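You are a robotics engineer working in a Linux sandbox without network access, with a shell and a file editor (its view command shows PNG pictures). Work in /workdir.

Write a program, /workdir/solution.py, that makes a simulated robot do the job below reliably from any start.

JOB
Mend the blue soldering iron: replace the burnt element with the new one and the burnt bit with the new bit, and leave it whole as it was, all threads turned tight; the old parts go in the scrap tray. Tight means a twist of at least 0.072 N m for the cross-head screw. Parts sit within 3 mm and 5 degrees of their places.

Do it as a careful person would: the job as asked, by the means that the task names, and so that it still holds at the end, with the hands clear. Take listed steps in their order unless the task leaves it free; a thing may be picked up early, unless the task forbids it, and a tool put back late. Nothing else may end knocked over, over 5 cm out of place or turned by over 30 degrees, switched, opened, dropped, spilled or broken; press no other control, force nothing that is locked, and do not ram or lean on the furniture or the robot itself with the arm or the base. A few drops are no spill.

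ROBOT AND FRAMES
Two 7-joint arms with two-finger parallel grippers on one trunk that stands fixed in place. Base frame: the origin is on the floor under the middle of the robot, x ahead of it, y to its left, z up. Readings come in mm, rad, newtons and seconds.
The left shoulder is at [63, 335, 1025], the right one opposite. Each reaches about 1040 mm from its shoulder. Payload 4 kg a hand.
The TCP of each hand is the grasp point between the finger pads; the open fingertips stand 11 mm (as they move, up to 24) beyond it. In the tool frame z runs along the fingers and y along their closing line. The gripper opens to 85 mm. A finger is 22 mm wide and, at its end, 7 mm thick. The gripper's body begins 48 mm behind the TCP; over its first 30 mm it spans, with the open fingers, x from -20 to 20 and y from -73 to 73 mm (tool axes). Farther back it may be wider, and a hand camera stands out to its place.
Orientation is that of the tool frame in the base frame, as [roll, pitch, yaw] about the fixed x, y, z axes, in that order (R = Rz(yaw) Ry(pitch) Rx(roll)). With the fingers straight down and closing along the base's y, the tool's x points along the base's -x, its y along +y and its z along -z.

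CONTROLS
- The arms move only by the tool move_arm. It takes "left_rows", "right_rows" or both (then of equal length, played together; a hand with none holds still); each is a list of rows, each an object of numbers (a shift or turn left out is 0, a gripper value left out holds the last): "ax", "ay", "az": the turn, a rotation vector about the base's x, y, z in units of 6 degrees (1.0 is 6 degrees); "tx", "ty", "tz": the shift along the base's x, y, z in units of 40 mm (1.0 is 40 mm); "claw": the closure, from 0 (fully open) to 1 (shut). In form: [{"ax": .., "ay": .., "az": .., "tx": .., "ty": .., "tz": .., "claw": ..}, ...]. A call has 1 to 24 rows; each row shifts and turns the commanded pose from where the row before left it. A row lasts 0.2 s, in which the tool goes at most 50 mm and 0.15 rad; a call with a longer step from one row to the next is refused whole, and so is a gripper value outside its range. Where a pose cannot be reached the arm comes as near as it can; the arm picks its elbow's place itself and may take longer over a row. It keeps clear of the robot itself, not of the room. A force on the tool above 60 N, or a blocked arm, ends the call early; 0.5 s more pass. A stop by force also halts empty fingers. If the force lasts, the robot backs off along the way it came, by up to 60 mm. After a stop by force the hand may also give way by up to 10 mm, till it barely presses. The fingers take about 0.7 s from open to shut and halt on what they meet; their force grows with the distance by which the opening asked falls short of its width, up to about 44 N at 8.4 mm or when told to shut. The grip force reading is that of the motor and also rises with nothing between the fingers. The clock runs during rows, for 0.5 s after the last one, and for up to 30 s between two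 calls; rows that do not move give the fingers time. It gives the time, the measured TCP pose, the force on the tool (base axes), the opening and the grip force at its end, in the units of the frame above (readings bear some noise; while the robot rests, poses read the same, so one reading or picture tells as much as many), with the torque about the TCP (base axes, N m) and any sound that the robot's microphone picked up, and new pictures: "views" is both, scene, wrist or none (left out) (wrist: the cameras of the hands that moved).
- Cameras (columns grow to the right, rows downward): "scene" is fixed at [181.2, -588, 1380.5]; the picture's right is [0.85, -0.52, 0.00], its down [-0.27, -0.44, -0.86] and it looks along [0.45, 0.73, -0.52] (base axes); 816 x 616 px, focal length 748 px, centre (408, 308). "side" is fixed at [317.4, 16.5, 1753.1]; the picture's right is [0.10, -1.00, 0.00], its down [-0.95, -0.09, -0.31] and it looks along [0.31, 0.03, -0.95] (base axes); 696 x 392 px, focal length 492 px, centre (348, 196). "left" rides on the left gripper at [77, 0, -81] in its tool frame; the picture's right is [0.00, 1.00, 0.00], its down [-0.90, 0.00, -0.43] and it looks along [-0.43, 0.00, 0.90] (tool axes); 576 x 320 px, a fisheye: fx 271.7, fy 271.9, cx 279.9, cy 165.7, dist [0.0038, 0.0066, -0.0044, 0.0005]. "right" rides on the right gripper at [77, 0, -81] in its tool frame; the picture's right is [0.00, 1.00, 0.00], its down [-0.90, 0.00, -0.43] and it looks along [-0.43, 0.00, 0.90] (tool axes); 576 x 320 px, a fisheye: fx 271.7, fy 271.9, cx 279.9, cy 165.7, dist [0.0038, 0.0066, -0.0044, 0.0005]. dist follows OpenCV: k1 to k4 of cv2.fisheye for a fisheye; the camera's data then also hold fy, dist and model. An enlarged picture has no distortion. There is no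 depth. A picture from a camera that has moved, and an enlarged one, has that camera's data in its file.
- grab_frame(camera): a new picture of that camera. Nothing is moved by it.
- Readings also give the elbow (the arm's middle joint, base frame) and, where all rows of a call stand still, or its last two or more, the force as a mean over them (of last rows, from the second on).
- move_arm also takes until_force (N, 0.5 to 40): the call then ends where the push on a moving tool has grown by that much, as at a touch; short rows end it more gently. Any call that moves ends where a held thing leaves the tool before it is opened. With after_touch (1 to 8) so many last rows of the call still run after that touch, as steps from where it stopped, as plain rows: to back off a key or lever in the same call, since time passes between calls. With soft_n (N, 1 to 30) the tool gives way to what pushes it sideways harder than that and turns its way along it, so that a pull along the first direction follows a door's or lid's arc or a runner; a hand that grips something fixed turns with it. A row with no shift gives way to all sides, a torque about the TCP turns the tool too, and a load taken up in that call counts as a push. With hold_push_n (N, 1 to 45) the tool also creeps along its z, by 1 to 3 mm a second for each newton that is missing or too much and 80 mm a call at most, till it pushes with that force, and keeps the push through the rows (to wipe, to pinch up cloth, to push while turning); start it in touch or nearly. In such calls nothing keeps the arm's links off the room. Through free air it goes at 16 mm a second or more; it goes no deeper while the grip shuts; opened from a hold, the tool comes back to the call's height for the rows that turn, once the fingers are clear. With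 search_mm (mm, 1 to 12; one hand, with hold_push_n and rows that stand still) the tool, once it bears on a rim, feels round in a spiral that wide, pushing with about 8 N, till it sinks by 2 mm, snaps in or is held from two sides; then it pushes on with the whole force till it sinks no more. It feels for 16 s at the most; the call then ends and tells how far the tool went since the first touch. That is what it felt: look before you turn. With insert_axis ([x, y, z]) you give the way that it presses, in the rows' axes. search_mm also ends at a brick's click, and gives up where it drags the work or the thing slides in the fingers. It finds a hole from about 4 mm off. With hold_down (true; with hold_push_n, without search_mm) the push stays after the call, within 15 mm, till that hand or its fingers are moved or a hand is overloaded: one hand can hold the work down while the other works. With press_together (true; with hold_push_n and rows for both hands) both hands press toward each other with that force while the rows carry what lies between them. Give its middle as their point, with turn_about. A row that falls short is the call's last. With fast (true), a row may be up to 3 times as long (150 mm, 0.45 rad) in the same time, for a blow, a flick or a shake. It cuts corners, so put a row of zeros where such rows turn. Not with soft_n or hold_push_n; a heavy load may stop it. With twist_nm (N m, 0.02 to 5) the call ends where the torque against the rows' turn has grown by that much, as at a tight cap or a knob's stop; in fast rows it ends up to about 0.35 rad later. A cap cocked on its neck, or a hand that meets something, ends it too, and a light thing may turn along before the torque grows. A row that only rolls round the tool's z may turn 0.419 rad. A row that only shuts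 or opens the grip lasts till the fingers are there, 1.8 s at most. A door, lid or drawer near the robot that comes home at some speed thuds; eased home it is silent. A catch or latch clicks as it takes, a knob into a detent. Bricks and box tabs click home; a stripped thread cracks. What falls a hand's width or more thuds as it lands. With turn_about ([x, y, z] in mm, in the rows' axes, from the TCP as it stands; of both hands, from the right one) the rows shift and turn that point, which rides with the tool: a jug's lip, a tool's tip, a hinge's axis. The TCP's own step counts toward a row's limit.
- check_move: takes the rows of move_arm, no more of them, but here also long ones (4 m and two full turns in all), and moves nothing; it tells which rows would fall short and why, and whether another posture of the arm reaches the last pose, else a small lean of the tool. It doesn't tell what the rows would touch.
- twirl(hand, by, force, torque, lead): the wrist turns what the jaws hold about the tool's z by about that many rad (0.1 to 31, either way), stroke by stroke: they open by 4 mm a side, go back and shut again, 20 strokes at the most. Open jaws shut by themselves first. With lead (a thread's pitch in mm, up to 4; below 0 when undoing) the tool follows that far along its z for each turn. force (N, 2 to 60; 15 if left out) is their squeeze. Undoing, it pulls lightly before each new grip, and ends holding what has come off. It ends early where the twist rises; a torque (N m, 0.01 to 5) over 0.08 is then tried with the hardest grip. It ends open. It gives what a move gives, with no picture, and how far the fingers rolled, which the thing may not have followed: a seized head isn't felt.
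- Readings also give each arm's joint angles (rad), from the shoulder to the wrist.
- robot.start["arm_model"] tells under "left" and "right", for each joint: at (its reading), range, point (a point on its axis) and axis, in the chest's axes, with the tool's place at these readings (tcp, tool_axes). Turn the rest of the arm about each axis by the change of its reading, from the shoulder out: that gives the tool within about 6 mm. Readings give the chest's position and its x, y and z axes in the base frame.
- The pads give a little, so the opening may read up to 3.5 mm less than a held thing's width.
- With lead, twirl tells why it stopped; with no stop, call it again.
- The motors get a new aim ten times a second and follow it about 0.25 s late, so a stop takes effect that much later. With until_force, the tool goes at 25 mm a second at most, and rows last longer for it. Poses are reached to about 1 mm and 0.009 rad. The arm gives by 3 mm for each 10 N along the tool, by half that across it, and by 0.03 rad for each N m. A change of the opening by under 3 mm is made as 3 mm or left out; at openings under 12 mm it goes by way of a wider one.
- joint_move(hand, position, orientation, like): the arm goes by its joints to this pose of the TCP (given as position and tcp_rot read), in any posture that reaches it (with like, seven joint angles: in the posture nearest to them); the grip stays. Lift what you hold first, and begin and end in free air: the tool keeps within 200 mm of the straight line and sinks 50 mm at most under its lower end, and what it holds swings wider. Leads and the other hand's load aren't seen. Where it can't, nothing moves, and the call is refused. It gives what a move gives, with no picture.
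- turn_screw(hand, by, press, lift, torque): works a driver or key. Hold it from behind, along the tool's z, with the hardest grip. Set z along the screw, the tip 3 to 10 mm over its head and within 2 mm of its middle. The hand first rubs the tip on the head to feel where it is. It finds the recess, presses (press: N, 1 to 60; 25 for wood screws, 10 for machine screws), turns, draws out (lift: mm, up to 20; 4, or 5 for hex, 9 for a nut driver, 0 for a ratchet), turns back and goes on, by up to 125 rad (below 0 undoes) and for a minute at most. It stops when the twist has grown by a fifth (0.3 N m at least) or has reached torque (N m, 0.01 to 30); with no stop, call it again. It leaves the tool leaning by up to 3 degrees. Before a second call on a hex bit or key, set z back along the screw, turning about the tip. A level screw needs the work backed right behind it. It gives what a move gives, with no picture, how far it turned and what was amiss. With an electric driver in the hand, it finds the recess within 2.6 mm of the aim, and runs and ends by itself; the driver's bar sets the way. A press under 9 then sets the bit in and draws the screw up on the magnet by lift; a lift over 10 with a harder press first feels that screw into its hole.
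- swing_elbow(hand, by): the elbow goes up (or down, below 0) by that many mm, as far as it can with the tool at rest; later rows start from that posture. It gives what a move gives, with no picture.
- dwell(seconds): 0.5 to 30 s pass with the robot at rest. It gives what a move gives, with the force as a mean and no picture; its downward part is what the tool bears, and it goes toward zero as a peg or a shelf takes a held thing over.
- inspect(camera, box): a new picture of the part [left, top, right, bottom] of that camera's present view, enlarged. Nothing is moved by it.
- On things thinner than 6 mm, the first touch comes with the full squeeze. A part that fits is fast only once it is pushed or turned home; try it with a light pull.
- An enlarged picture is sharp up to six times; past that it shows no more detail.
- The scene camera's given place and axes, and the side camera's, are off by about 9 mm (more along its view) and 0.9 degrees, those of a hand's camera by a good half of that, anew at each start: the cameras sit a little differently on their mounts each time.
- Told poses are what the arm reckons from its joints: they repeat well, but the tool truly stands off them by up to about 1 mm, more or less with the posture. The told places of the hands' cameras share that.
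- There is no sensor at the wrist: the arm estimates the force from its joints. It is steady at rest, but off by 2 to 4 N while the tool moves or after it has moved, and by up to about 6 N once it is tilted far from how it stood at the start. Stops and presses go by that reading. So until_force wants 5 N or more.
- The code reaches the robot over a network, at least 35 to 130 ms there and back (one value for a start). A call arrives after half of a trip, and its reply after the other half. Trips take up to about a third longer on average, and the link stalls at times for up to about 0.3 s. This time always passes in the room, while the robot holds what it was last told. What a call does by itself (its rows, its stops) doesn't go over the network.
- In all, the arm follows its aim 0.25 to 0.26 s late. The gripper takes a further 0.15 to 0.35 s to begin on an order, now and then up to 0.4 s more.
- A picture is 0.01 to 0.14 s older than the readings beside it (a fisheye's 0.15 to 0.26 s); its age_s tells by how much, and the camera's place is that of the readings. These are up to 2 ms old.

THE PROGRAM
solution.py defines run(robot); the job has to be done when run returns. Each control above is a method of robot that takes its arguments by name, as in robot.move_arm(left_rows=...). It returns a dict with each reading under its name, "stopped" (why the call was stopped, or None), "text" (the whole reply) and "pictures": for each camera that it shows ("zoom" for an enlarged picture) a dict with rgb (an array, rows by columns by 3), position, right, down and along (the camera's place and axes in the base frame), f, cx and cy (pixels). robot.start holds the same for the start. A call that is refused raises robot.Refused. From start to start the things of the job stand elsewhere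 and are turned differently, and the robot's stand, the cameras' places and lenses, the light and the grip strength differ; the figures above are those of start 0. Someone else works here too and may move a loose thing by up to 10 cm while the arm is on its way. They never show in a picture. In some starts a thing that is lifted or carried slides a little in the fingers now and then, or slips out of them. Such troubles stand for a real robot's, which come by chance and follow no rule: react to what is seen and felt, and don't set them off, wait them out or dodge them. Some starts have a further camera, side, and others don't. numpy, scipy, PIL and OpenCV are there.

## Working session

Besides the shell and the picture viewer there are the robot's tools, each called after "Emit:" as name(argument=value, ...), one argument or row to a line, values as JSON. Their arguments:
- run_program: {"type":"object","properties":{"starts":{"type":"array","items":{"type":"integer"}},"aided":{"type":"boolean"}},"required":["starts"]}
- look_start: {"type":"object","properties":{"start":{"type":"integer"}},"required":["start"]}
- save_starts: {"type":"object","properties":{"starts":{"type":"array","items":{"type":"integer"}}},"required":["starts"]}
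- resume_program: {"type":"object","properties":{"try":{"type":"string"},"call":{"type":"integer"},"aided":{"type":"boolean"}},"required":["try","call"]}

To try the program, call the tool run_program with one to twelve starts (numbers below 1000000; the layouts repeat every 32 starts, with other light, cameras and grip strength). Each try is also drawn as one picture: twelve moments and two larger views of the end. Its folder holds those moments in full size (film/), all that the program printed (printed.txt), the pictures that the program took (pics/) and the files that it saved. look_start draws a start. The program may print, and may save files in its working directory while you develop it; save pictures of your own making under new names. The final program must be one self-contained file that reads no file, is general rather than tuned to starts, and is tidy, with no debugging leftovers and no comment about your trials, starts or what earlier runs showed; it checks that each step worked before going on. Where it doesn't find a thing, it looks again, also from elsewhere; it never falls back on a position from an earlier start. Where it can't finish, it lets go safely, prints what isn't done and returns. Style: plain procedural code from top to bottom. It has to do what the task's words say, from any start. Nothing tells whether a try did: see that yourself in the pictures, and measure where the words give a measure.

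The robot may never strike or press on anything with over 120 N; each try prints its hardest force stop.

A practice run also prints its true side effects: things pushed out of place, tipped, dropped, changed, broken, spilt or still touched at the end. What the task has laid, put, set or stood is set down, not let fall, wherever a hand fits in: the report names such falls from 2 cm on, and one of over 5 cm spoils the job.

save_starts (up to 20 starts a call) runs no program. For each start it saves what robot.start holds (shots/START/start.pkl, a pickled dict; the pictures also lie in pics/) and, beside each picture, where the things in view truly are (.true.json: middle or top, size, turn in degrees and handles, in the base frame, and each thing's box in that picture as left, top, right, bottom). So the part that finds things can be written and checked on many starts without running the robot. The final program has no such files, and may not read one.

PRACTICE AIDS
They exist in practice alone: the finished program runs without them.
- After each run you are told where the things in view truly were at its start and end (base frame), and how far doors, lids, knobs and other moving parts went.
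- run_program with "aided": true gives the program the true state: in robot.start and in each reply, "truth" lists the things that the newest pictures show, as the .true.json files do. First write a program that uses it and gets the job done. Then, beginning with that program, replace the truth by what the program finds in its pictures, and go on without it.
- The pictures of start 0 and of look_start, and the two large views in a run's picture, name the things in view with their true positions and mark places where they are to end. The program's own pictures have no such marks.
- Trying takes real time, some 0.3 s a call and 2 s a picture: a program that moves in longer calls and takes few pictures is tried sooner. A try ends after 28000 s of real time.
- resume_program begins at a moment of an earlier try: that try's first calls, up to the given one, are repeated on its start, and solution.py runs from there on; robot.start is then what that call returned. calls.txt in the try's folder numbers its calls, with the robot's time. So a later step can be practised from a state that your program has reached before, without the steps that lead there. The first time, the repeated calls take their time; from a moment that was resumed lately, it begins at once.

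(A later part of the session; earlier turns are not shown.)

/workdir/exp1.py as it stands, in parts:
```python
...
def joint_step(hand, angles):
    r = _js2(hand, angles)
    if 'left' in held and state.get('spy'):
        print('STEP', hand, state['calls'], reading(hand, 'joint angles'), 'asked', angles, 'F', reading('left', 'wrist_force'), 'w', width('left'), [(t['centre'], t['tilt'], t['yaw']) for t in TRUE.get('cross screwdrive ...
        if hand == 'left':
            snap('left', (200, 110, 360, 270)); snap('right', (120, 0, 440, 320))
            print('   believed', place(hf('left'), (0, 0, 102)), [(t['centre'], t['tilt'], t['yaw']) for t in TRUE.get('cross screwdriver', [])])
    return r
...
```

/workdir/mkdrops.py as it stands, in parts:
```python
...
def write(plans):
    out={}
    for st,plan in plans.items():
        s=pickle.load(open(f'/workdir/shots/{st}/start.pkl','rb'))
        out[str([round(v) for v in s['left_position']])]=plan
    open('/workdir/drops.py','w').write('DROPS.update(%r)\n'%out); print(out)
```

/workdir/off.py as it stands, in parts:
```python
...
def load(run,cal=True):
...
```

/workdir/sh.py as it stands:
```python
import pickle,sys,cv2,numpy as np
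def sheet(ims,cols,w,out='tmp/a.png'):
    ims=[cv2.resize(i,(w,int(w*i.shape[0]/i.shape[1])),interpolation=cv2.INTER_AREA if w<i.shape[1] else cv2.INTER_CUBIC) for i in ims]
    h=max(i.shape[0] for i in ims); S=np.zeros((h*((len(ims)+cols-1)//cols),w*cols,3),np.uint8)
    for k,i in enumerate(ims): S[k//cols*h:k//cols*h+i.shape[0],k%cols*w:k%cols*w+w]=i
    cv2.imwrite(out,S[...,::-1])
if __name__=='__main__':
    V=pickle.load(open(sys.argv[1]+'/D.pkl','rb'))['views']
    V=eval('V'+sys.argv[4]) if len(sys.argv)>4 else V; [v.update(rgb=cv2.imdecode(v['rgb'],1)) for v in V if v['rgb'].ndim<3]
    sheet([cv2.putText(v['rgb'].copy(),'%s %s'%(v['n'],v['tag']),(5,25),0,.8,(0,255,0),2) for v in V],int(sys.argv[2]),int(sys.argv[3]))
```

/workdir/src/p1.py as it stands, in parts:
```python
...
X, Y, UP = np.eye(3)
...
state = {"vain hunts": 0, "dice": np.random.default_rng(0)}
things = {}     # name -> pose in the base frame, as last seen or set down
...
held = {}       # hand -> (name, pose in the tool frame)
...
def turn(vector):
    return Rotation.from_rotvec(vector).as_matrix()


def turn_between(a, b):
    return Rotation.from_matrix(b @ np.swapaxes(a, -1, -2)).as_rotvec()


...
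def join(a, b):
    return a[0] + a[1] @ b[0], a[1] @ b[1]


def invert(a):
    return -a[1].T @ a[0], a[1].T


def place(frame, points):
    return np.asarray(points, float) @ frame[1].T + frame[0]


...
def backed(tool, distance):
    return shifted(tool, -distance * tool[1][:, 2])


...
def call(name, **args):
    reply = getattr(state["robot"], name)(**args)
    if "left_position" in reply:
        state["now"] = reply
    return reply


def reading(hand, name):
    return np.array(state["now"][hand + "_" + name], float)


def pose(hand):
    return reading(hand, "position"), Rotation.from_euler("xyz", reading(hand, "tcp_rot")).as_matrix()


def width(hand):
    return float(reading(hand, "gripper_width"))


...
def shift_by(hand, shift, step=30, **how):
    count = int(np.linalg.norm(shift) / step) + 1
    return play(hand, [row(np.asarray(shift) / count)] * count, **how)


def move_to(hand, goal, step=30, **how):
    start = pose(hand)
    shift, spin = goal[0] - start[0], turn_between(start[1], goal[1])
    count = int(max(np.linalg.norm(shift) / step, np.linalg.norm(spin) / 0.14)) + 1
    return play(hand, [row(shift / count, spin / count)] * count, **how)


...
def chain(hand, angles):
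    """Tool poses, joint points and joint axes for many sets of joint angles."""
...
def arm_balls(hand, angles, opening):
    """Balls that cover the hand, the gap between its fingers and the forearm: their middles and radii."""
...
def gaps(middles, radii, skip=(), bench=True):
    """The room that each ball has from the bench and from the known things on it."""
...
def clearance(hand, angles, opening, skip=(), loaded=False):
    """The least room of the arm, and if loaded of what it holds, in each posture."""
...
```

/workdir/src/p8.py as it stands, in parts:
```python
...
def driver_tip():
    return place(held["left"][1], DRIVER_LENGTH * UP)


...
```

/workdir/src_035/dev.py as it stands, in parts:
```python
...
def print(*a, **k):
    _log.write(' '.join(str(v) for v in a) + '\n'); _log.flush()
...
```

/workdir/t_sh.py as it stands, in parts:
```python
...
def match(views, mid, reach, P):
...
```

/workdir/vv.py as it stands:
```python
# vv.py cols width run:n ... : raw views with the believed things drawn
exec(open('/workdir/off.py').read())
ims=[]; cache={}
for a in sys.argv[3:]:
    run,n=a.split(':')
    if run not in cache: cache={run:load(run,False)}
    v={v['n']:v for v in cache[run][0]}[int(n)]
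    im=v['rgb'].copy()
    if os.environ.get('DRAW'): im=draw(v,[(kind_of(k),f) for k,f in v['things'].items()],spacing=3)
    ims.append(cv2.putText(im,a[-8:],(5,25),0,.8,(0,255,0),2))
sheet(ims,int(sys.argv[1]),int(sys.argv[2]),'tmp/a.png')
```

View /workdir/tmp/a.png

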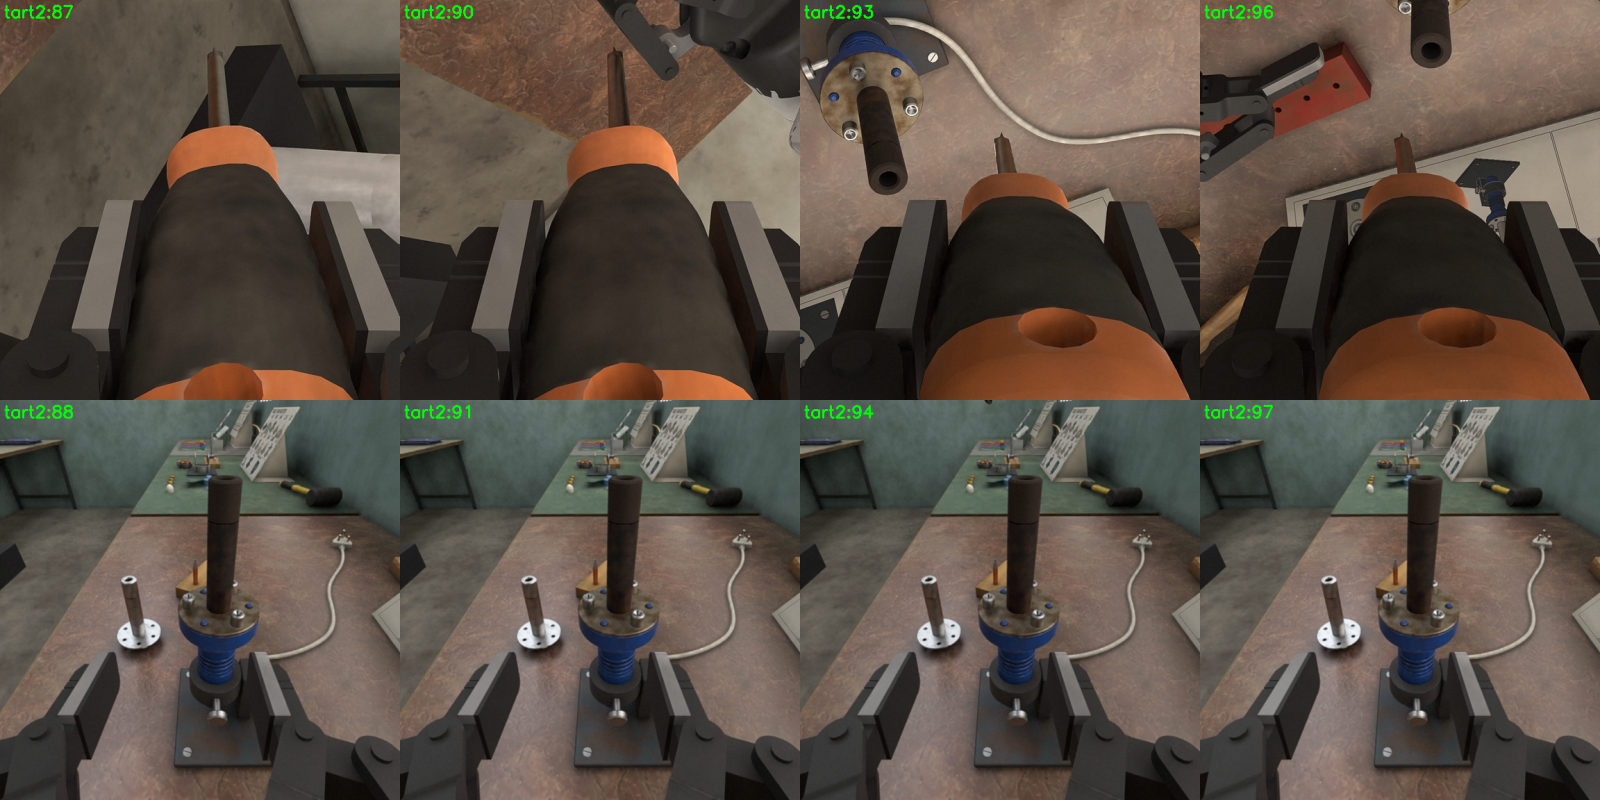

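```bash
cd /workdir; cat > t_e37.py <<'E'
exec(open('/workdir/off.py').read())
for p in ('p7','p8'): exec(open(f'/workdir/src/{p}.py').read())
for run,a,b in (('037_start2',89,92),('037_start1002',85,88)):
    V,D=load(run,False); things.update(D['things']); held.clear(); held.update(D['held'])
    M={m[0]:m for m in D['moves']}
    qa,qb=np.array(M[a][3]['left_joint angles']),np.array(M[b][3]['left_joint angles'])
    print(run,'time',M[a][2],M[b][2], 'right',pose('right'))
    L=np.linspace(qa,qb,21); at,fa,_,_=chain('left',L); tip=at+fa@driver_tip()
    R=pose('right')
    th,rad=arm_balls('right',reading('right','joint angles')[None],width('right'))
    for k in range(21):
        d=np.linalg.norm(th[0]-tip[k],axis=1)-rad
        print(k,'tip',tip[k],'in right tool',place(invert(R),tip[k]),'room right %.0f'%d.min(),'iron',tip[k]-things['iron'][0], 'vel in tool',(tip[min(k+1,20)]-tip[max(k-1,0)])@fa[k])
E
python t_e37.py; ls runs/037_start2/film
```

```text
037_start2 time 219.1 227.6 right (array([602.8, -70.8, 905.9]), array([[ 0.  ,  1.  ,  0.01],
       [ 0.21, -0.01,  0.98],
       [ 0.98,  0.  , -0.21]]))
0 tip [538.06 -61.11 960.93] in right tool [ 55.75 -64.8   -2.58] room right 51 iron [-87.18 -81.33  78.39] vel in tool [ 7.83 -1.44 -1.15]
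1 tip [542.57 -55.08 958.11] in right tool [ 54.26 -60.34   3.96] room right 47 iron [-82.67 -75.29  75.57] vel in tool [16.02 -1.92 -2.27]
2 tip [546.72 -48.56 955.2 ] in right tool [ 52.78 -56.25  10.97] room right 46 iron [-78.52 -68.78  72.66] vel in tool [16.45 -1.38 -2.47]
3 tip [550.52 -41.6  952.3 ] in right tool [ 51.41 -52.51  18.41] room right 43 iron [-74.72 -61.82  69.76] vel in tool [16.82 -0.67 -2.71]
4 tip [553.98 -34.22 949.53] in right tool [ 50.25 -49.11  26.24] room right 42 iron [-71.25 -54.44  66.99] vel in tool [17.09  0.19 -2.99]
5 tip [557.13 -26.47 947.  ] in right tool [ 49.4  -46.02  34.38] room right 43 iron [-68.1  -46.68  64.45] vel in tool [17.23  1.19 -3.33]
6 tip [559.98 -18.38 944.79] in right tool [ 48.94 -43.24  42.77] room right 46 iron [-65.26 -38.59  62.25] vel in tool [17.23  2.29 -3.72]
7 tip [562.54 -10.01 943.02] in right tool [ 48.96 -40.75  51.35] room right 51 iron [-62.69 -30.22  60.48] vel in tool [17.07  3.45 -4.18]
8 tip [564.83  -1.41 941.78] in right tool [ 49.55 -38.54  60.04] room right 58 iron [-60.41 -21.62  59.23] vel in tool [16.73  4.64 -4.71]
9 tip [566.84   7.36 941.16] in right tool [ 50.78 -36.6   68.75] room right 65 iron [-58.4  -12.86  58.62] vel in tool [16.22  5.82 -5.33]
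10 tip [568.6   16.22 941.25] in right tool [ 52.72 -34.92  77.42] room right 73 iron [-56.64  -3.99  58.71] vel in tool [15.55  6.95 -6.03]
11 tip [570.09  25.11 942.12] in right tool [ 55.44 -33.5   85.93] room right 82 iron [-55.15   4.89  59.58] vel in tool [14.74  8.02 -6.83]
12 tip [571.31  33.94 943.86] in right tool [ 58.99 -32.35  94.22] room right 91 iron [-53.92  13.72  61.32] vel in tool [13.8   8.99 -7.72]
13 tip [572.26  42.63 946.5 ] in right tool [ 63.39 -31.47 102.17] room right 100 iron [-52.98  22.41  63.96] vel in tool [12.77  9.84 -8.7 ]
14 tip [572.92  51.09 950.11] in right tool [ 68.69 -30.88 109.69] room right 109 iron [-52.32  30.87  67.57] vel in tool [11.68 10.58 -9.78]
15 tip [573.26  59.23 954.72] in right tool [ 74.9  -30.61 116.69] room right 118 iron [-51.98  39.01  72.18] vel in tool [ 10.55  11.19 -10.95]
16 tip [573.25  66.95 960.34] in right tool [ 82.02 -30.68 123.07] room right 128 iron [-51.98  46.74  77.8 ] vel in tool [  9.42  11.69 -12.22]
17 tip [572.87  74.18 967.  ] in right tool [ 90.04 -31.12 128.73] room right 137 iron [-52.37  53.96  84.46] vel in tool [  8.3   12.08 -13.57]
18 tip [572.05  80.8  974.68] in right tool [ 98.93 -31.99 133.59] room right 146 iron [-53.19  60.58  92.14] vel in tool [  7.21  12.39 -14.99]
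19 tip [570.76  86.74 983.37] in right tool [108.67 -33.33 137.58] room right 155 iron [-54.48  66.52 100.83] vel in tool [  6.17  12.64 -16.48]
20 tip [568.93  91.92 993.02] in right tool [119.19 -35.2  140.6 ] room right 164 iron [-56.3   71.7  110.48] vel in tool [ 2.48  6.78 -8.43]
037_start1002 time 215.1 221.3 right (array([587.4, -69.4, 904.7]), array([[ 0.03,  0.99,  0.17],
       [ 0.2 , -0.17,  0.96],
       [ 0.98,  0.  , -0.21]]))
0 tip [454.48 -46.46 964.04] in right tool [  58.28 -134.78  -12.39] room right 93 iron [-170.67  -67.02   83.32] vel in tool [8.12 0.9  1.83]
1 tip [457.21 -43.02 956.92] in right tool [  52.1  -132.69   -7.14] room right 91 iron [-167.94  -63.58   76.2 ] vel in tool [15.7   3.08  3.35]
2 tip [460.44 -39.2  950.66] in right tool [  46.87 -130.17   -1.62] room right 88 iron [-164.71  -59.76   69.94] vel in tool [14.92  4.51  2.  ]
3 tip [464.16 -35.05 945.29] in right tool [  42.59 -127.22    4.12] room right 85 iron [-160.99  -55.6    64.57] vel in tool [14.08  5.87  0.65]
4 tip [468.35 -30.61 940.82] in right tool [  39.27 -123.86   10.02] room right 84 iron [-156.8   -51.16   60.11] vel in tool [13.17  7.17 -0.69]
5 tip [472.98 -25.93 937.27] in right tool [  36.91 -120.09   16.04] room right 83 iron [-152.17  -46.48   56.55] vel in tool [12.21  8.4  -2.01]
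6 tip [478.04 -21.05 934.64] in right tool [  35.5  -115.95   22.13] room right 82 iron [-147.11  -41.61   53.92] vel in tool [11.18  9.57 -3.31]
7 tip [483.49 -16.01 932.93] in right tool [  35.04 -111.44   28.26] room right 78 iron [-141.66  -36.57   52.21] vel in tool [10.1  10.67 -4.59]
8 tip [489.3  -10.85 932.14] in right tool [  35.52 -106.6    34.37] room right 75 iron [-135.85  -31.4    51.42] vel in tool [ 8.97 11.71 -5.84]
9 tip [495.43  -5.59 932.27] in right tool [  36.93 -101.45   40.43] room right 72 iron [-129.72  -26.14   51.55] vel in tool [ 7.79 12.68 -7.04]
10 tip [501.85  -0.26 933.31] in right tool [ 39.25 -96.02  46.42] room right 71 iron [-123.3   -20.82   52.59] vel in tool [ 6.56 13.58 -8.21]
11 tip [508.53   5.1  935.24] in right tool [ 42.47 -90.35  52.31] room right 70 iron [-116.62  -15.45   54.52] vel in tool [ 5.27 14.41 -9.33]
12 tip [515.43  10.49 938.06] in right tool [ 46.56 -84.47  58.07] room right 71 iron [-109.72  -10.07   57.34] vel in tool [  3.94  15.16 -10.4 ]
13 tip [522.51  15.87 941.75] in right tool [ 51.5  -78.41  63.68] room right 73 iron [-102.64   -4.68   61.03] vel in tool [  2.56  15.83 -11.41]
14 tip [529.72  21.24 946.27] in right tool [ 57.27 -72.2   69.12] room right 77 iron [-95.43   0.69  65.56] vel in tool [  1.15  16.42 -12.37]
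15 tip [537.04  26.59 951.62] in right tool [ 63.85 -65.89  74.39] room right 82 iron [-88.11   6.04  70.9 ] vel in tool [ -0.31  16.92 -13.26]
16 tip [544.43  31.91 957.76] in right tool [ 71.19 -59.5   79.48] room right 89 iron [-80.72  11.35  77.05] vel in tool [ -1.81  17.33 -14.09]
17 tip [551.86  37.19 964.67] in right tool [ 79.28 -53.08  84.38] room right 96 iron [-73.29  16.63  83.95] vel in tool [ -3.34  17.64 -14.85]
18 tip [559.28  42.43 972.31] in right tool [ 88.07 -46.64  89.09] room right 105 iron [-65.87  21.88  91.59] vel in tool [ -4.89  17.85 -15.53]
19 tip [566.67  47.64 980.64] in right tool [ 97.54 -40.23  93.61] room right 115 iron [-58.48  27.08  99.93] vel in tool [ -6.46  17.95 -16.14]
20 tip [574.    52.81 989.64] in right tool [107.64 -33.88  97.95] room right 125 iron [-51.15  32.25 108.93] vel in tool [-3.98  9.   -8.03]
00_0s.png
01_18s.png
02_34s.png
03_53s.png
04_69s.png
05_112s.png
06_126s.png
07_144s.png
08_169s.png
09_190s.png
10_214s.png
11_231s.png
```

```bash
cd /workdir; grep -B2 "JOINT STEP FAILED" runs/0*/log.txt | grep -A1 "STOP.*joint_move" | cut -c1-260 | head -40; grep -h "STOP.*joint_move" runs/0*/log.txt | cut -c1-200 | head -20; python vv.py 4 400 037_start1002:83 037_start1002:86 037_start1002:89 037_start1002:92
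```

```text
runs/028_start1/log.txt-   STOP 396 joint_move stopped (right hand): the arm was blocked (arm near the robot's body)
runs/028_start1/log.txt-   TEXT joint_move ['stops so far: 1']
--
runs/030_start30/log.txt-   STOP 713 joint_move stopped (right hand): the arm was blocked
runs/030_start30/log.txt:  JOINT STEP FAILED right [-0.13  1.   -0.56  1.47 -1.11  0.74  1.86] [-0.15  0.96 -0.5   1.46 -1.44  0.61  1.57]
--
runs/032_start13/log.txt-   STOP 465 joint_move stopped (left hand): the arm was blocked
runs/032_start13/log.txt:  JOINT STEP FAILED left [ 0.81  0.77 -0.3   1.38 -2.13 -0.62  2.15] [ 0.81  0.77 -0.35  1.35 -2.12 -0.44  2.14]
--
runs/032_start13/log.txt-   STOP 552 joint_move stopped (right hand): the arm was blocked
runs/032_start13/log.txt:  JOINT STEP FAILED right [ 0.53  0.67  0.31  1.65 -0.62  0.83 -1.67] [ 0.27  0.52  0.32  1.89 -0.22  0.77 -1.4 ]
runs/032_start13/log.txt-   STOP 553 joint_move stopped (right hand): the force on the tool passed its limit at 68 N (the readings are from after the stop)
runs/032_start13/log.txt:  JOINT STEP FAILED right [ 0.46  0.63  0.28  1.72 -0.77  0.78 -1.57] [ 0.27  0.52  0.32  1.89 -0.22  0.77 -1.4 ]
runs/032_start13/log.txt-   STOP 554 joint_move stopped (right hand): the force on the tool passed its limit at 72 N (the readings are from after the stop)
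runs/032_start13/log.txt:  JOINT STEP FAILED right [ 0.54  0.57  0.32  1.61 -0.68  0.93 -1.73] [ 0.52  0.5   0.37  1.6  -0.64  1.01 -1.75]
runs/032_start13/log.txt-   STOP 556 joint_move stopped (right hand): the force on the tool passed its limit at 63 N (the readings are from after the stop)
runs/032_start13/log.txt:  JOINT STEP FAILED right [ 0.34  0.63  0.21  1.65 -0.8   1.04 -1.59] [ 0.22  0.62  0.17  1.64 -0.76  1.16 -1.49]
runs/032_start13/log.txt-   STOP 558 joint_move stopped (right hand): the force on the tool passed its limit at 69 N (the readings are from after the stop)
runs/032_start13/log.txt:  JOINT STEP FAILED right [ 0.6   0.43  0.31  1.94 -0.83  0.5  -1.95] [ 0.77  0.31  0.47  2.09 -0.61  0.3  -2.27]
--
runs/032_start13/log.txt-   STOP 3100 joint_move stopped (right hand): the force on the tool passed its limit at 76 N (the readings are from after the stop)
runs/032_start13/log.txt:  JOINT STEP FAILED right [ 0.47  0.63  0.06  1.86 -0.82  0.41  1.38] [ 0.22  0.59  0.07  1.88 -0.69  0.61  1.65]
runs/032_start13/log.txt-   STOP 3101 joint_move stopped (right hand): the force on the tool passed its limit at 79 N (the readings are from after the stop)
runs/032_start13/log.txt:  JOINT STEP FAILED right [ 0.33  0.63 -0.04  1.84 -0.78  0.43  1.53] [ 0.09  0.61 -0.01  1.86 -0.66  0.64  1.77]
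runs/032_start13/log.txt-   STOP 3102 joint_move stopped (right hand): the force on the tool passed its limit at 71 N (the readings are from after the stop)
runs/032_start13/log.txt:  JOINT STEP FAILED right [ 0.45  0.52  0.09  1.74 -0.7   0.64  1.37] [ 0.48  0.44  0.18  1.71 -0.61  0.75  1.28]
runs/032_start13/log.txt-   STOP 3104 joint_move stopped (right hand): the force on the tool passed its limit at 66 N (the readings are from after the stop)
runs/032_start13/log.txt:  JOINT STEP FAILED right [ 0.35  0.61  0.05  1.69 -0.73  0.78  1.26] [ 0.32  0.59  0.1   1.7  -0.71  0.9   1.31]
runs/032_start13/log.txt-   STOP 3106 joint_move stopped (right hand): the force on the tool passed its limit at 71 N (the readings are from after the stop)
runs/032_start13/log.txt:  JOINT STEP FAILED right [ 0.78  0.47  0.39  1.91 -0.87  0.41  1.01] [ 1.03  0.37  0.68  2.12 -0.95  0.21  0.97]
runs/032_start13/log.txt-   STOP 3107 joint_move stopped (right hand): the force on the tool passed its limit at 60 N (the readings are from after the stop)
runs/032_start13/log.txt:  JOINT STEP FAILED right [ 0.84  0.46  0.44  1.84 -0.78  0.48  0.9 ] [ 0.89  0.41  0.53  1.84 -0.72  0.54  0.85]
   STOP 67 joint_move stopped (right hand): the held thing left the tool
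   STOP 43 joint_move stopped (right hand): the held thing left the tool
   STOP 396 joint_move stopped (right hand): the arm was blocked (arm near the robot's body)
   STOP 469 joint_move stopped (right hand): the held thing left the tool
   STOP 65 joint_move stopped (right hand): the held thing left the tool
   STOP 440 joint_move stopped (right hand): the held thing left the tool
   STOP 713 joint_move stopped (right hand): the arm was blocked
   STOP 564 joint_move stopped (right hand): the held thing left the tool
   STOP 589 joint_move stopped (right hand): the held thing left the tool
   STOP 465 joint_move stopped (left hand): the arm was blocked
   STOP 552 joint_move stopped (right hand): the arm was blocked
   STOP 553 joint_move stopped (right hand): the force on the tool passed its limit at 68 N (the readings are from after the stop)
   STOP 554 joint_move stopped (right hand): the force on the tool passed its limit at 72 N (the readings are from after the stop)
   STOP 556 joint_move stopped (right hand): the force on the tool passed its limit at 63 N (the readings are from after the stop)
   STOP 558 joint_move stopped (right hand): the force on the tool passed its limit at 69 N (the readings are from after the stop)
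   STOP 838 joint_move stopped (right hand): the held thing left the tool
   STOP 3100 joint_move stopped (right hand): the force on the tool passed its limit at 76 N (the readings are from after the stop)
   STOP 3101 joint_move stopped (right hand): the force on the tool passed its limit at 79 N (the readings are from after the stop)
   STOP 3102 joint_move stopped (right hand): the force on the tool passed its limit at 71 N (the readings are from after the stop)
   STOP 3104 joint_move stopped (right hand): the force on the tool passed its limit at 66 N (the readings are from after the stop)
```

View /workdir/tmp/a.png

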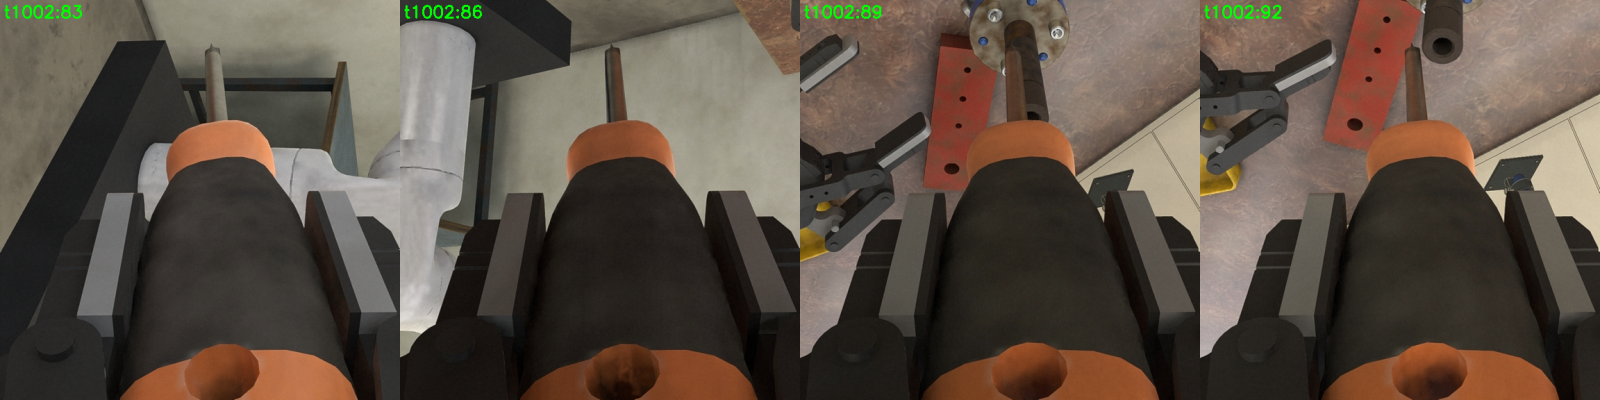

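```bash
cd /workdir; cat > t_e38.py <<'E'
exec(open('/workdir/off.py').read())
import re
for run in ('030_start30','032_start13','033_start13','034_start16','034_start27','034_start3','034_start5','033_start18','033_start26','033_start7'):
    try: D=pickle.load(open(f'/workdir/runs/{run}/D.pkl','rb'))
    except Exception as e: print(run,e); continue
    M=D['moves']; idx={m[0]:i for i,m in enumerate(M)}
    L=open(f'/workdir/runs/{run}/log.txt').read().split('\n')
    for i,l in enumerate(L):
        m=re.match(r'\s*STOP (\d+) joint_move',l)
        if m and 'JOINT STEP FAILED' in L[i+1] and int(m[1]) in idx:
            hand=L[i+1].split()[3]; goal=np.array(re.findall(r'\[([^\]]*)\]',L[i+1])[1].split(),float)
            k=idx[int(m[1])]; q0=np.array(M[k-1][3][hand+'_joint angles']); q1=np.array(M[k][3][hand+'_joint angles'])
            print(run,m[1],'dq',goal-q0,'share',(q1-q0)/(goal-q0),'dt %.1f'%(M[k][2]-M[k-1][2]))
E
python t_e38.py; grep -h "joint_move" runs/037_start2/calls.txt | tail -8 | cut -c1-400
```

```text
030_start30 713 dq [-0.03 -0.11  0.05  0.1  -0.41 -0.28 -0.61] share [ 0.42  0.61 -0.25  1.08  0.2   0.51  0.52] dt 2.0
032_start13 465 dq [-0.05  0.16 -0.41 -0.25  0.09 -0.11  0.22] share [1.   0.99 0.87 0.87 0.86 2.65 1.02] dt 1.9
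032_start13 552 dq [-0.44 -0.24 -0.03  0.43  0.07 -0.21  0.53] share [ 0.4   0.4   1.19  0.45 -4.96  0.69  0.5 ] dt 1.6
032_start13 553 dq [-0.26 -0.15  0.01  0.24  0.41 -0.06  0.27] share [ 0.26  0.22 -5.    0.3  -0.36  0.78  0.37] dt 1.5
032_start13 554 dq [ 0.06 -0.13  0.09 -0.12  0.13  0.23 -0.18] share [1.37 0.47 0.45 0.89 0.7  0.62 0.89] dt 1.5
032_start13 556 dq [-0.4  -0.01 -0.27  0.1  -0.12  0.1   0.64] share [ 0.69 -0.75  0.84  1.09  1.3  -0.15  0.85] dt 2.4
032_start13 558 dq [ 0.31 -0.28  0.18  0.52  0.09 -0.79 -0.42] share [ 0.46  0.58  0.14  0.72 -1.41  0.74  0.22] dt 2.5
032_start13 3100 dq [-0.5  -0.02 -0.12 -0.02  0.17  0.27  0.53] share [ 0.5  -1.59  1.11  2.53  0.23  0.25  0.49] dt 1.7
032_start13 3101 dq [-0.38 -0.02 -0.07  0.    0.16  0.23  0.39] share [ 0.37  0.08  1.38 -4.67  0.26  0.13  0.38] dt 1.4
032_start13 3102 dq [ 0.15 -0.19  0.21 -0.13  0.17  0.32 -0.25] share [0.8  0.6  0.58 0.8  0.46 0.65 0.63] dt 1.7
032_start13 3104 dq [-0.27  0.03 -0.16  0.05 -0.11  0.12  0.39] share [ 0.9   1.64  1.34  0.86  1.19 -0.02  0.89] dt 1.8
032_start13 3106 dq [ 0.54 -0.2   0.53  0.52 -0.35 -0.63 -0.02] share [ 0.54  0.47  0.45  0.59  0.78  0.68 -1.1 ] dt 2.2
032_start13 3107 dq [ 0.11 -0.07  0.14 -0.07  0.15  0.13 -0.16] share [0.55 0.29 0.35 0.93 0.58 0.56 0.68] dt 1.7
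80 198.2 s joint_move
81 201.3 s joint_move
82 202.6 s joint_move
83 206.4 s joint_move
86 213.9 s joint_move
89 219.1 s joint_move
92 227.6 s joint_move
95 229.9 s joint_move
```

```bash
cd /workdir; cat > t_e37.py <<'E'
exec(open('/workdir/off.py').read())
for p in ('p7','p8'): exec(open(f'/workdir/src/{p}.py').read())
for run,a,b in (('037_start2',89,92),('037_start1002',85,88)):
    V,D=load(run,False); things.update(D['things']); held.clear(); held.update(D['held'])
    M={m[0]:m for m in D['moves']}
    qa,qb=np.array(M[a][3]['left_joint angles']),np.array(M[b][3]['left_joint angles'])
    R=pose('right'); print(qa,qb, driver_tip())
    th,rad=arm_balls('right',reading('right','joint angles')[None],width('right'))
    s=np.linspace(0,1,41)[:,None]; dq=qb-qa
    paths={'lin':chain('left',qa+s*dq)[:2],'equal':chain('left',qa+np.clip(s*np.abs(dq).max(),0,np.abs(dq))*np.sign(dq))[:2]}
    at,fa=chain('left',np.array([qa,qb]))[:2]
    paths['cart']=(at[0]+s*(at[1]-at[0]),turn(s*turn_between(fa[0],fa[1]))@fa[0])
    print('turn',np.linalg.norm(turn_between(fa[0],fa[1])),at)
    for k,(at,fa) in paths.items():
        tip=at+fa@driver_tip()
        print(run,k,'right %.0f'%(np.linalg.norm(th[0]-tip[:,None],axis=2)-rad).min(),'things %.0f'%gaps(tip,3).min(),'lowest',tip[:,2].min())
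E
python t_e37.py
cat > solution.py <<'E'
import numpy as np, pickle
from scipy.spatial.transform import Rotation
def run(robot):
    D=pickle.load(open('/workdir/runs/037_start2/D.pkl','rb'))
    M={m[0]:m[3] for m in D['moves']}
    m=M[92]
    print(robot.start['left_joint angles'], robot.start['time_s'])
    r=robot.joint_move(hand='left',position=m['left_position'],orientation=m['left_tcp_rot'],like=m['left_joint angles'])
    print(r['text'])
E
ls runs/037_start2; cat runs/037_start2/*.txt | head -5
```

```text
[ 0.56  0.35  0.48  1.57 -0.91  1.2  -0.59] [ 1.05  0.78  1.3   0.72 -0.56  1.89 -3.02] [  0.37  -1.13 161.49]
turn 2.0869116367818195 [[ 520.86   40.07 1085.61]
 [ 543.01   57.12 1148.57]]
037_start2 lin right 42 things 41 lowest 941.1086044946917
037_start2 equal right 42 things 77 lowest 822.3986804875458
037_start2 cart right 49 things 17 lowest 960.9292003775196
[ 0.36  0.71  0.45  1.08 -0.96  1.86 -1.08] [ 0.99  0.5   0.99  1.08 -0.52  1.55 -2.57] [  0.25   0.36 160.94]
turn 1.461792811490112 [[ 514.5    52.17 1076.17]
 [ 543.43   72.87 1146.38]]
037_start1002 lin right 70 things 51 lowest 932.0895041441099
037_start1002 equal right 80 things 32 lowest 961.724539885297
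037_start1002 cart right 70 things 48 lowest 964.0428377724172
D.pkl
F.pkl
calls.txt
film
film.png
log.txt
pics
printed.txt
solution.py
1 3.9 s joint_move
2 11.2 s joint_move
3 11.6 s inspect
4 14.8 s joint_move
5 15.2 s inspect
```

Emit:
resume_program(
  try="037_start2",
  call=91,
  aided=true,
)

```text
start 2: the program ran to its end; ended at 228 s after 1 calls; force stops 0; side effects: bay screwdriver is still touched; picture: runs/038_start2/film.png
truly, at the start (base frame, mm): new element middle [527.0, 131.0, 789.0], turned 70.0 degrees; new bit middle [604.0, 243.0, 777.0], turned -119.0 degrees; cross-head screw middle [636.0, 1.0, 882.0], turned -90.0 degrees; cross-head screw middle [603.0, 20.0, 882.0], turned -90.0 degrees; burnt element middle [625.0, 20.0, 918.0], turned -90.0 degrees; burnt bit middle [625.0, 20.0, 977.0], turned -90.0 degrees; iron scrap top [693.0, -386.0, 744.0], turned -103.0 degrees; cross screwdriver middle [516.0, -214.0, 755.0], turned 99.0 degrees
truly, at the end (base frame, mm): new element middle [527.0, 131.0, 789.0], turned 70.0 degrees; new bit middle [604.0, 243.0, 777.0], turned -119.0 degrees; cross-head screw middle [636.0, 1.0, 882.0], turned -90.0 degrees; cross-head screw middle [636.0, 39.0, 882.0], turned -90.0 degrees; cross-head screw middle [603.0, 20.0, 882.0], turned -90.0 degrees; burnt element middle [625.0, 20.0, 918.0], turned -90.0 degrees; burnt bit middle [689.0, -416.0, 748.0], turned 79.0 degrees; iron scrap top [693.0, -387.0, 744.0], turned -102.0 degrees; cross screwdriver middle [564.0, 63.0, 1093.0], turned 17.0 degrees; screw block middle [739.0, -175.0, 751.0], turned -89.0 degrees; leaflet middle [960.0, -37.0, 873.0], turned -94.0 degrees; white mains cord middle [792.0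, 192.0, 745.0]; scrap tray middle [693.0, -387.0, 752.0], turned -102.0 degrees; spares block middle [626.0, 282.0, 751.0], turned -119.0 degrees
[0.56, 0.351, 0.483, 1.569, -0.906, 1.196, -0.595] 219.9
time_s: 227.7
left_position: [542.7, 57.0, 1148.5]
left_tcp_rot: [2.873, 0.092, 2.817]
left_wrist_force: [-0.8, -0.1, -1.4]
left_moment: [-0.05, 0.02, -0.01]
left_gripper_width: 33.2
left_gripper_force: 28.7
left_joint angles: [1.054, 0.766, 1.26, 0.721, -0.525, 1.873, -3.028]
left_elbow: [214.9, 76.9, 1324.1]
right_position: [602.6, -71.0, 905.9]
right_tcp_rot: [3.14, -1.36, 1.564]
right_wrist_force: [0.1, -0.9, -1.4]
right_moment: [0.0, -0.04, 0.11]
right_gripper_width: 60.4
right_gripper_force: 0.1
right_joint angles: [-0.251, 1.087, -0.297, 1.484, 1.932, -1.241, -0.653]
right_elbow: [419.1, -428.1, 1222.2]
chest position: [0.0, -0.1, 1024.9]
chest axes: [[1.0, 0.0, 0.0], [0.0, 1.0, 0.0], [0.0, 0.0, 1.0]]
```

```bash
cd /workdir; ls runs/038_start2/film; python - <<'E'
import cv2,glob,numpy as np
fs=sorted(glob.glob('runs/038_start2/film/*.png')); ims=[cv2.imread(f) for f in fs]; print(ims[0].shape)
E
```

```text
00_0s.png
01_18s.png
02_34s.png
03_53s.png
04_69s.png
05_112s.png
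06_126s.png
07_144s.png
08_169s.png
09_190s.png
10_214s.png
11_228s.png
(400, 640, 3)
```

View /workdir/runs/038_start2/film.png

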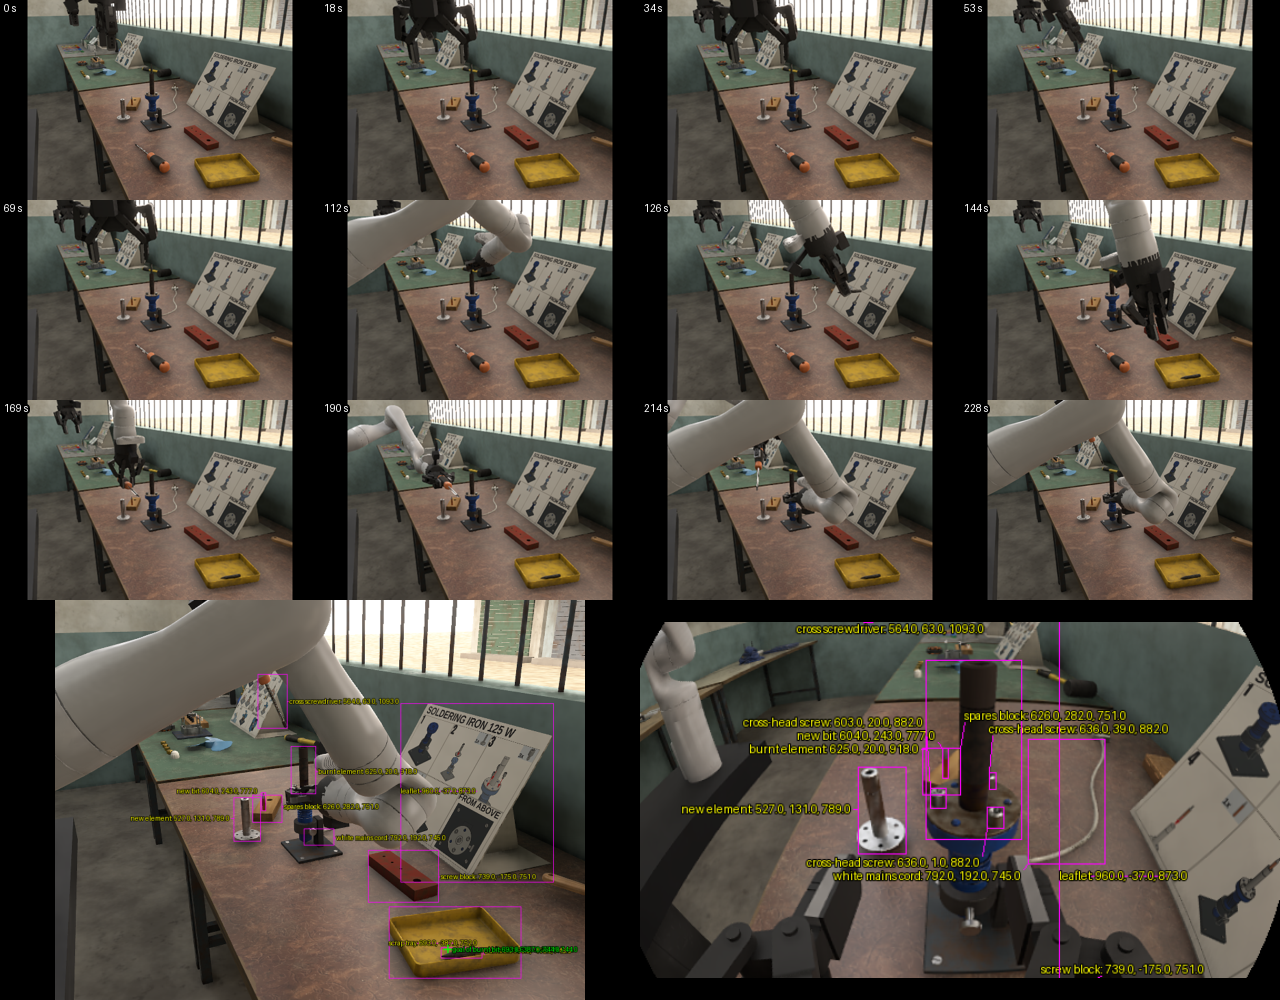

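```bash
cd /workdir; cat src/p[1-9].py > solution.py; cat >> solution.py <<'E'
import pickle
def run(robot):
    D=pickle.load(open('/workdir/runs/037_start2/D.pkl','rb'))
    state.update(D['state']); state.update(robot=robot, now=robot.start)
    M={m[0]:m[3] for m in D['moves']}
    qa,qb=np.array(M[89]['left_joint angles']),np.array(M[92]['left_joint angles'])
    for q in np.linspace(qa,qb,9)[1:]:
        joint_step('left',q)
        r=call('grab_frame',camera='left')
        print(np.round(q,2),state['now']['left_joint angles'],state['now']['time_s'],[(t['centre']) for t in r.get('truth',[]) if 'driver' in t['name']], np.round(place(join(pose('left'),D['held']['left'][1]),(0,0,102))))
E
```

```text
(no output)
```

Emit:
resume_program(
  try="037_start2",
  call=91,
  aided=true,
)

```text
start 2: the program ran to its end; ended at 234 s after 16 calls; force stops 0; side effects: bay screwdriver is still touched; picture: runs/039_start2/film.png
truly, at the start (base frame, mm): new element middle [527.0, 131.0, 789.0], turned 70.0 degrees; new bit middle [604.0, 243.0, 777.0], turned -119.0 degrees; cross-head screw middle [636.0, 1.0, 882.0], turned -90.0 degrees; cross-head screw middle [603.0, 20.0, 882.0], turned -90.0 degrees; burnt element middle [625.0, 20.0, 918.0], turned -90.0 degrees; burnt bit middle [625.0, 20.0, 977.0], turned -90.0 degrees; iron scrap top [693.0, -386.0, 744.0], turned -103.0 degrees; cross screwdriver middle [516.0, -214.0, 755.0], turned 99.0 degrees
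truly, at the end (base frame, mm): new element middle [527.0, 131.0, 789.0], turned 70.0 degrees; new bit middle [604.0, 243.0, 777.0], turned -119.0 degrees; cross-head screw middle [636.0, 1.0, 882.0], turned -90.0 degrees; cross-head screw middle [636.0, 39.0, 882.0], turned -90.0 degrees; cross-head screw middle [603.0, 20.0, 882.0], turned -90.0 degrees; burnt element middle [625.0, 20.0, 918.0], turned -90.0 degrees; burnt bit middle [689.0, -416.0, 748.0], turned 79.0 degrees; iron scrap top [693.0, -387.0, 744.0], turned -102.0 degrees; cross screwdriver middle [551.0, 71.0, 1090.0], turned 61.0 degrees; screw block middle [739.0, -175.0, 751.0], turned -89.0 degrees; leaflet middle [960.0, -37.0, 873.0], turned -94.0 degrees; white mains cord middle [792.0, 192.0, 745.0]; scrap tray middle [693.0, -387.0, 752.0], turned -102.0 degrees; spares block middle [626.0, 282.0, 751.0], turned -119.0 degrees
[ 0.62  0.4   0.59  1.46 -0.86  1.28 -0.9 ] [0.588, 0.396, 0.536, 1.463, -0.843, 1.265, -0.913] 221.6 [[541.0, 14.0, 1036.0]] [ 541.   14. 1038.]
[ 0.68  0.46  0.69  1.36 -0.82  1.37 -1.2 ] [0.695, 0.468, 0.716, 1.351, -0.838, 1.386, -1.189] 223.2 [[551.0, 25.0, 1033.0]] [ 550.   24. 1035.]
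[ 0.75  0.51  0.79  1.25 -0.78  1.46 -1.5 ] [0.742, 0.508, 0.778, 1.251, -0.768, 1.447, -1.504] 225.1 [[558.0, 37.0, 1033.0]] [ 558.   36. 1035.]
[ 0.81  0.56  0.89  1.14 -0.73  1.54 -1.81] [0.785, 0.557, 0.846, 1.14, -0.71, 1.531, -1.822] 226.8 [[562.0, 49.0, 1036.0]] [ 562.   47. 1038.]
[ 0.87  0.62  0.99  1.04 -0.69  1.63 -2.11] [0.857, 0.611, 0.958, 1.031, -0.667, 1.62, -2.124] 228.5 [[564.0, 58.0, 1044.0]] [ 564.   57. 1045.]
[ 0.93  0.67  1.1   0.93 -0.65  1.71 -2.41] [0.908, 0.66, 1.035, 0.92, -0.611, 1.707, -2.429] 230.3 [[563.0, 66.0, 1055.0]] [ 564.   65. 1056.]
[ 0.99  0.72  1.2   0.82 -0.6   1.8  -2.72] [0.986, 0.716, 1.162, 0.82, -0.578, 1.792, -2.733] 232.0 [[559.0, 70.0, 1071.0]] [ 560.   69. 1072.]
[ 1.05  0.78  1.3   0.72 -0.56  1.89 -3.02] [1.042, 0.768, 1.248, 0.705, -0.525, 1.885, -3.035] 233.7 [[551.0, 71.0, 1090.0]] [ 552.   70. 1091.]
```

```bash
cd /workdir; cat src/p[1-9].py > solution.py; cat >> solution.py <<'E'
import pickle
def run(robot):
    D=pickle.load(open('/workdir/runs/037_start2/D.pkl','rb'))
    state.update(D['state']); state.update(robot=robot, now=robot.start); things.update(D['things']); held.update(D['held'])
    M={m[0]:m[3] for m in D['moves']}
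    qa,qb=np.array(M[89]['left_joint angles']),np.array(M[92]['left_joint angles'])
    move_to('right',backed(pose('right'),120)); shift_by('right',(0,-80,60))
    for q in (qb,qa,qb):
        t=state['now']['time_s']
        joint_step('left',q)
        print(state['now']['text'][-300:] if 0 else '', 'dt',state['now']['time_s']-t)
        r=call('grab_frame',camera='left')
        print(np.round(q,2),state['now']['left_joint angles'],state['now']['time_s'],[(t['centre']) for t in r.get('truth',[]) if 'driver' in t['name']], np.round(place(join(pose('left'),D['held']['left'][1]),(0,0,102))))
E
```

```text
(no output)
```

Emit:
resume_program(
  try="037_start2",
  call=91,
  aided=true,
)

```text
start 2: the program ran to its end; ended at 246 s after 8 calls; force stops 0; side effects: bay screwdriver is still touched; picture: runs/040_start2/film.png
truly, at the start (base frame, mm): new element middle [527.0, 131.0, 789.0], turned 70.0 degrees; new bit middle [604.0, 243.0, 777.0], turned -119.0 degrees; cross-head screw middle [636.0, 1.0, 882.0], turned -90.0 degrees; cross-head screw middle [603.0, 20.0, 882.0], turned -90.0 degrees; burnt element middle [625.0, 20.0, 918.0], turned -90.0 degrees; burnt bit middle [625.0, 20.0, 977.0], turned -90.0 degrees; iron scrap top [693.0, -386.0, 744.0], turned -103.0 degrees; cross screwdriver middle [516.0, -214.0, 755.0], turned 99.0 degrees
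truly, at the end (base frame, mm): new element middle [527.0, 131.0, 789.0], turned 70.0 degrees; new bit middle [604.0, 243.0, 777.0], turned -119.0 degrees; cross-head screw middle [636.0, 1.0, 882.0], turned -90.0 degrees; cross-head screw middle [636.0, 39.0, 882.0], turned -90.0 degrees; cross-head screw middle [603.0, 20.0, 882.0], turned -90.0 degrees; burnt element middle [625.0, 20.0, 918.0], turned -90.0 degrees; burnt bit middle [689.0, -416.0, 748.0], turned 79.0 degrees; iron scrap top [693.0, -387.0, 744.0], turned -102.0 degrees; cross screwdriver middle [564.0, 64.0, 1092.0], turned 19.0 degrees; scrap tray middle [693.0, -387.0, 752.0], turned -102.0 degrees; screw block middle [739.0, -175.0, 751.0], turned -89.0 degrees
 dt 7.699999999999989
[ 1.05  0.78  1.3   0.72 -0.56  1.89 -3.02] [1.042, 0.77, 1.253, 0.705, -0.529, 1.885, -3.035] 230.6 [[564.0, 64.0, 1092.0]] [ 552.   70. 1091.]
 dt 7.900000000000006
[ 0.56  0.35  0.48  1.57 -0.91  1.2  -0.6 ] [0.571, 0.354, 0.501, 1.569, -0.913, 1.204, -0.593] 238.5 [[517.0, -3.0, 1043.0]] [ 527.    3. 1039.]
 dt 7.800000000000011
[ 1.05  0.78  1.3   0.72 -0.56  1.89 -3.02] [1.049, 0.766, 1.257, 0.717, -0.527, 1.876, -3.033] 246.3 [[564.0, 64.0, 1092.0]] [ 552.   70. 1091.]
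```

```bash
cd /workdir; cat src/p[1-9].py > solution.py; cat >> solution.py <<'E'
import pickle
def run(robot):
    D=pickle.load(open('/workdir/runs/037_start2/D.pkl','rb'))
    state.update(D['state']); state.update(robot=robot, now=robot.start); things.update(D['things']); held.update(D['held'])
    M={m[0]:m[3] for m in D['moves']}
    qa,qb=np.array(M[89]['left_joint angles']),np.array(M[92]['left_joint angles'])
    move_to('right',backed(pose('right'),120)); shift_by('right',(0,-80,60))
    d=max([np.eye(7)[0]*s*0.7 for s in (-1,1)],key=lambda d:chain('left',(qa+d)[None])[0][0][1])
    print(d,chain('left',np.array([qa+d,qb+d]))[0],state['arms']['left'])
    for q in (qa+d/3,qa+d*2/3,qa+d,qb+d,qa+d,qb+d):
        t=state['now']['time_s']
        print(joint_step('left',q), 'dt',state['now']['time_s']-t)
        r=call('grab_frame',camera='left')
        print(np.round(q,2),state['now']['left_joint angles'],state['now']['time_s'],[(t['centre']) for t in r.get('truth',[]) if 'driver' in t['name']], np.round(place(join(pose('left'),D['held']['left'][1]),(0,0,102))))
E
python - <<'E'
exec(open('/workdir/off.py').read())
for p in ('p7','p8'): exec(open(f'/workdir/src/{p}.py').read())
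V,D=load('037_start2',False); things.update(D['things']); held.update(D['held'])
M={m[0]:m[3] for m in D['moves']}
qa,qb=np.array(M[89]['left_joint angles']),np.array(M[92]['left_joint angles'])
d=max([np.eye(7)[0]*s*0.7 for s in (-1,1)],key=lambda d:chain('left',(qa+d)[None])[0][0][1])
L=np.linspace(qa,qa+d,8); at,fa,_,_=chain('left',L); print(d,at+fa@driver_tip(),clearance('left',L,33,loaded=True))
L=np.linspace(qa+d,qb+d,8); at,fa,_,_=chain('left',L); print(d,at+fa@driver_tip(),clearance('left',L,33,loaded=True))
print(state['arms']['left'])
E
```

```text
[-0.7 -0.  -0.  -0.  -0.  -0.  -0. ] [[538.06 -61.11 960.93]
 [574.71 -11.43 960.93]
 [606.21  41.66 960.93]
 [632.26  97.63 960.93]
 [652.59 155.92 960.93]
 [667.   215.95 960.93]
 [675.34 277.12 960.93]
 [677.54 338.81 960.93]] [ 40.23  45.03  16.46  65.36 125.82 164.95 169.72 191.89]
[-0.7 -0.  -0.  -0.  -0.  -0.  -0. ] [[677.54 338.81 960.93]
 [674.75 360.64 952.71]
 [667.68 383.32 945.38]
 [657.24 406.3  941.34]
 [644.47 428.65 942.76]
 [630.5  448.98 951.32]
 [616.3  465.4  968.03]
 [602.57 475.74 993.02]] [191.89 192.45 188.06 188.72 197.19 210.71 227.42 252.31]
{'at': [0.57491, 0.15184, -0.07592, 1.29608, 0.01152, 1.69245, 2.4932], 'range': [[-3.05433, 3.05433], [-2.19911, 2.19911], [-3.05433, 3.05433], [0.03491, 2.53073], [-3.05433, 3.05433], [-2.04204, 2.04204], [-3.05433, 3.05433]], 'point': [[60.0, 330.0, -128.4], [62.9, 334.5, 0.0], [93.1, 322.6, 208.0], [116.0, 300.2, 416.0], [277.0, 170.2, 441.7], [360.6, 106.5, 454.7], [360.7, 106.2, 287.2]], 'axis': [[0.0, 0.0, -1.0], [0.5437, 0.8393, 0.0], [0.127, -0.0823, 0.9885], [0.6051, 0.7961, -0.0115], [0.7909, -0.5994, 0.1229], [0.604, 0.797, 0.0], [0.0012, -0.0009, -1.0]], 'slides': [False, False, False, False, False, False, False], 'tcp': [360.9, 106.1, 145.2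], 'tool_axes': [[-1.0, 0.0001, -0.0012], [0.0001, 1.0, -0.0009], [0.0012, -0.0009, -1.0]]}
```

```bash
cd /workdir; python - <<'E'
s=open('solution.py').read()
s=s.replace("    for q in (qa+d/3,qa+d*2/3,qa+d,qb+d,qa+d,qb+d):","    shift_by('left',70*UP); qr=reading('left','joint angles')\n    for q in (qr+d/2,qr+d,qa+d,qb+d,qa+d,qb+d):").replace(",state['arms']['left'])",")")
open('solution.py','w').write(s)
E
```

```text
(no output)
```

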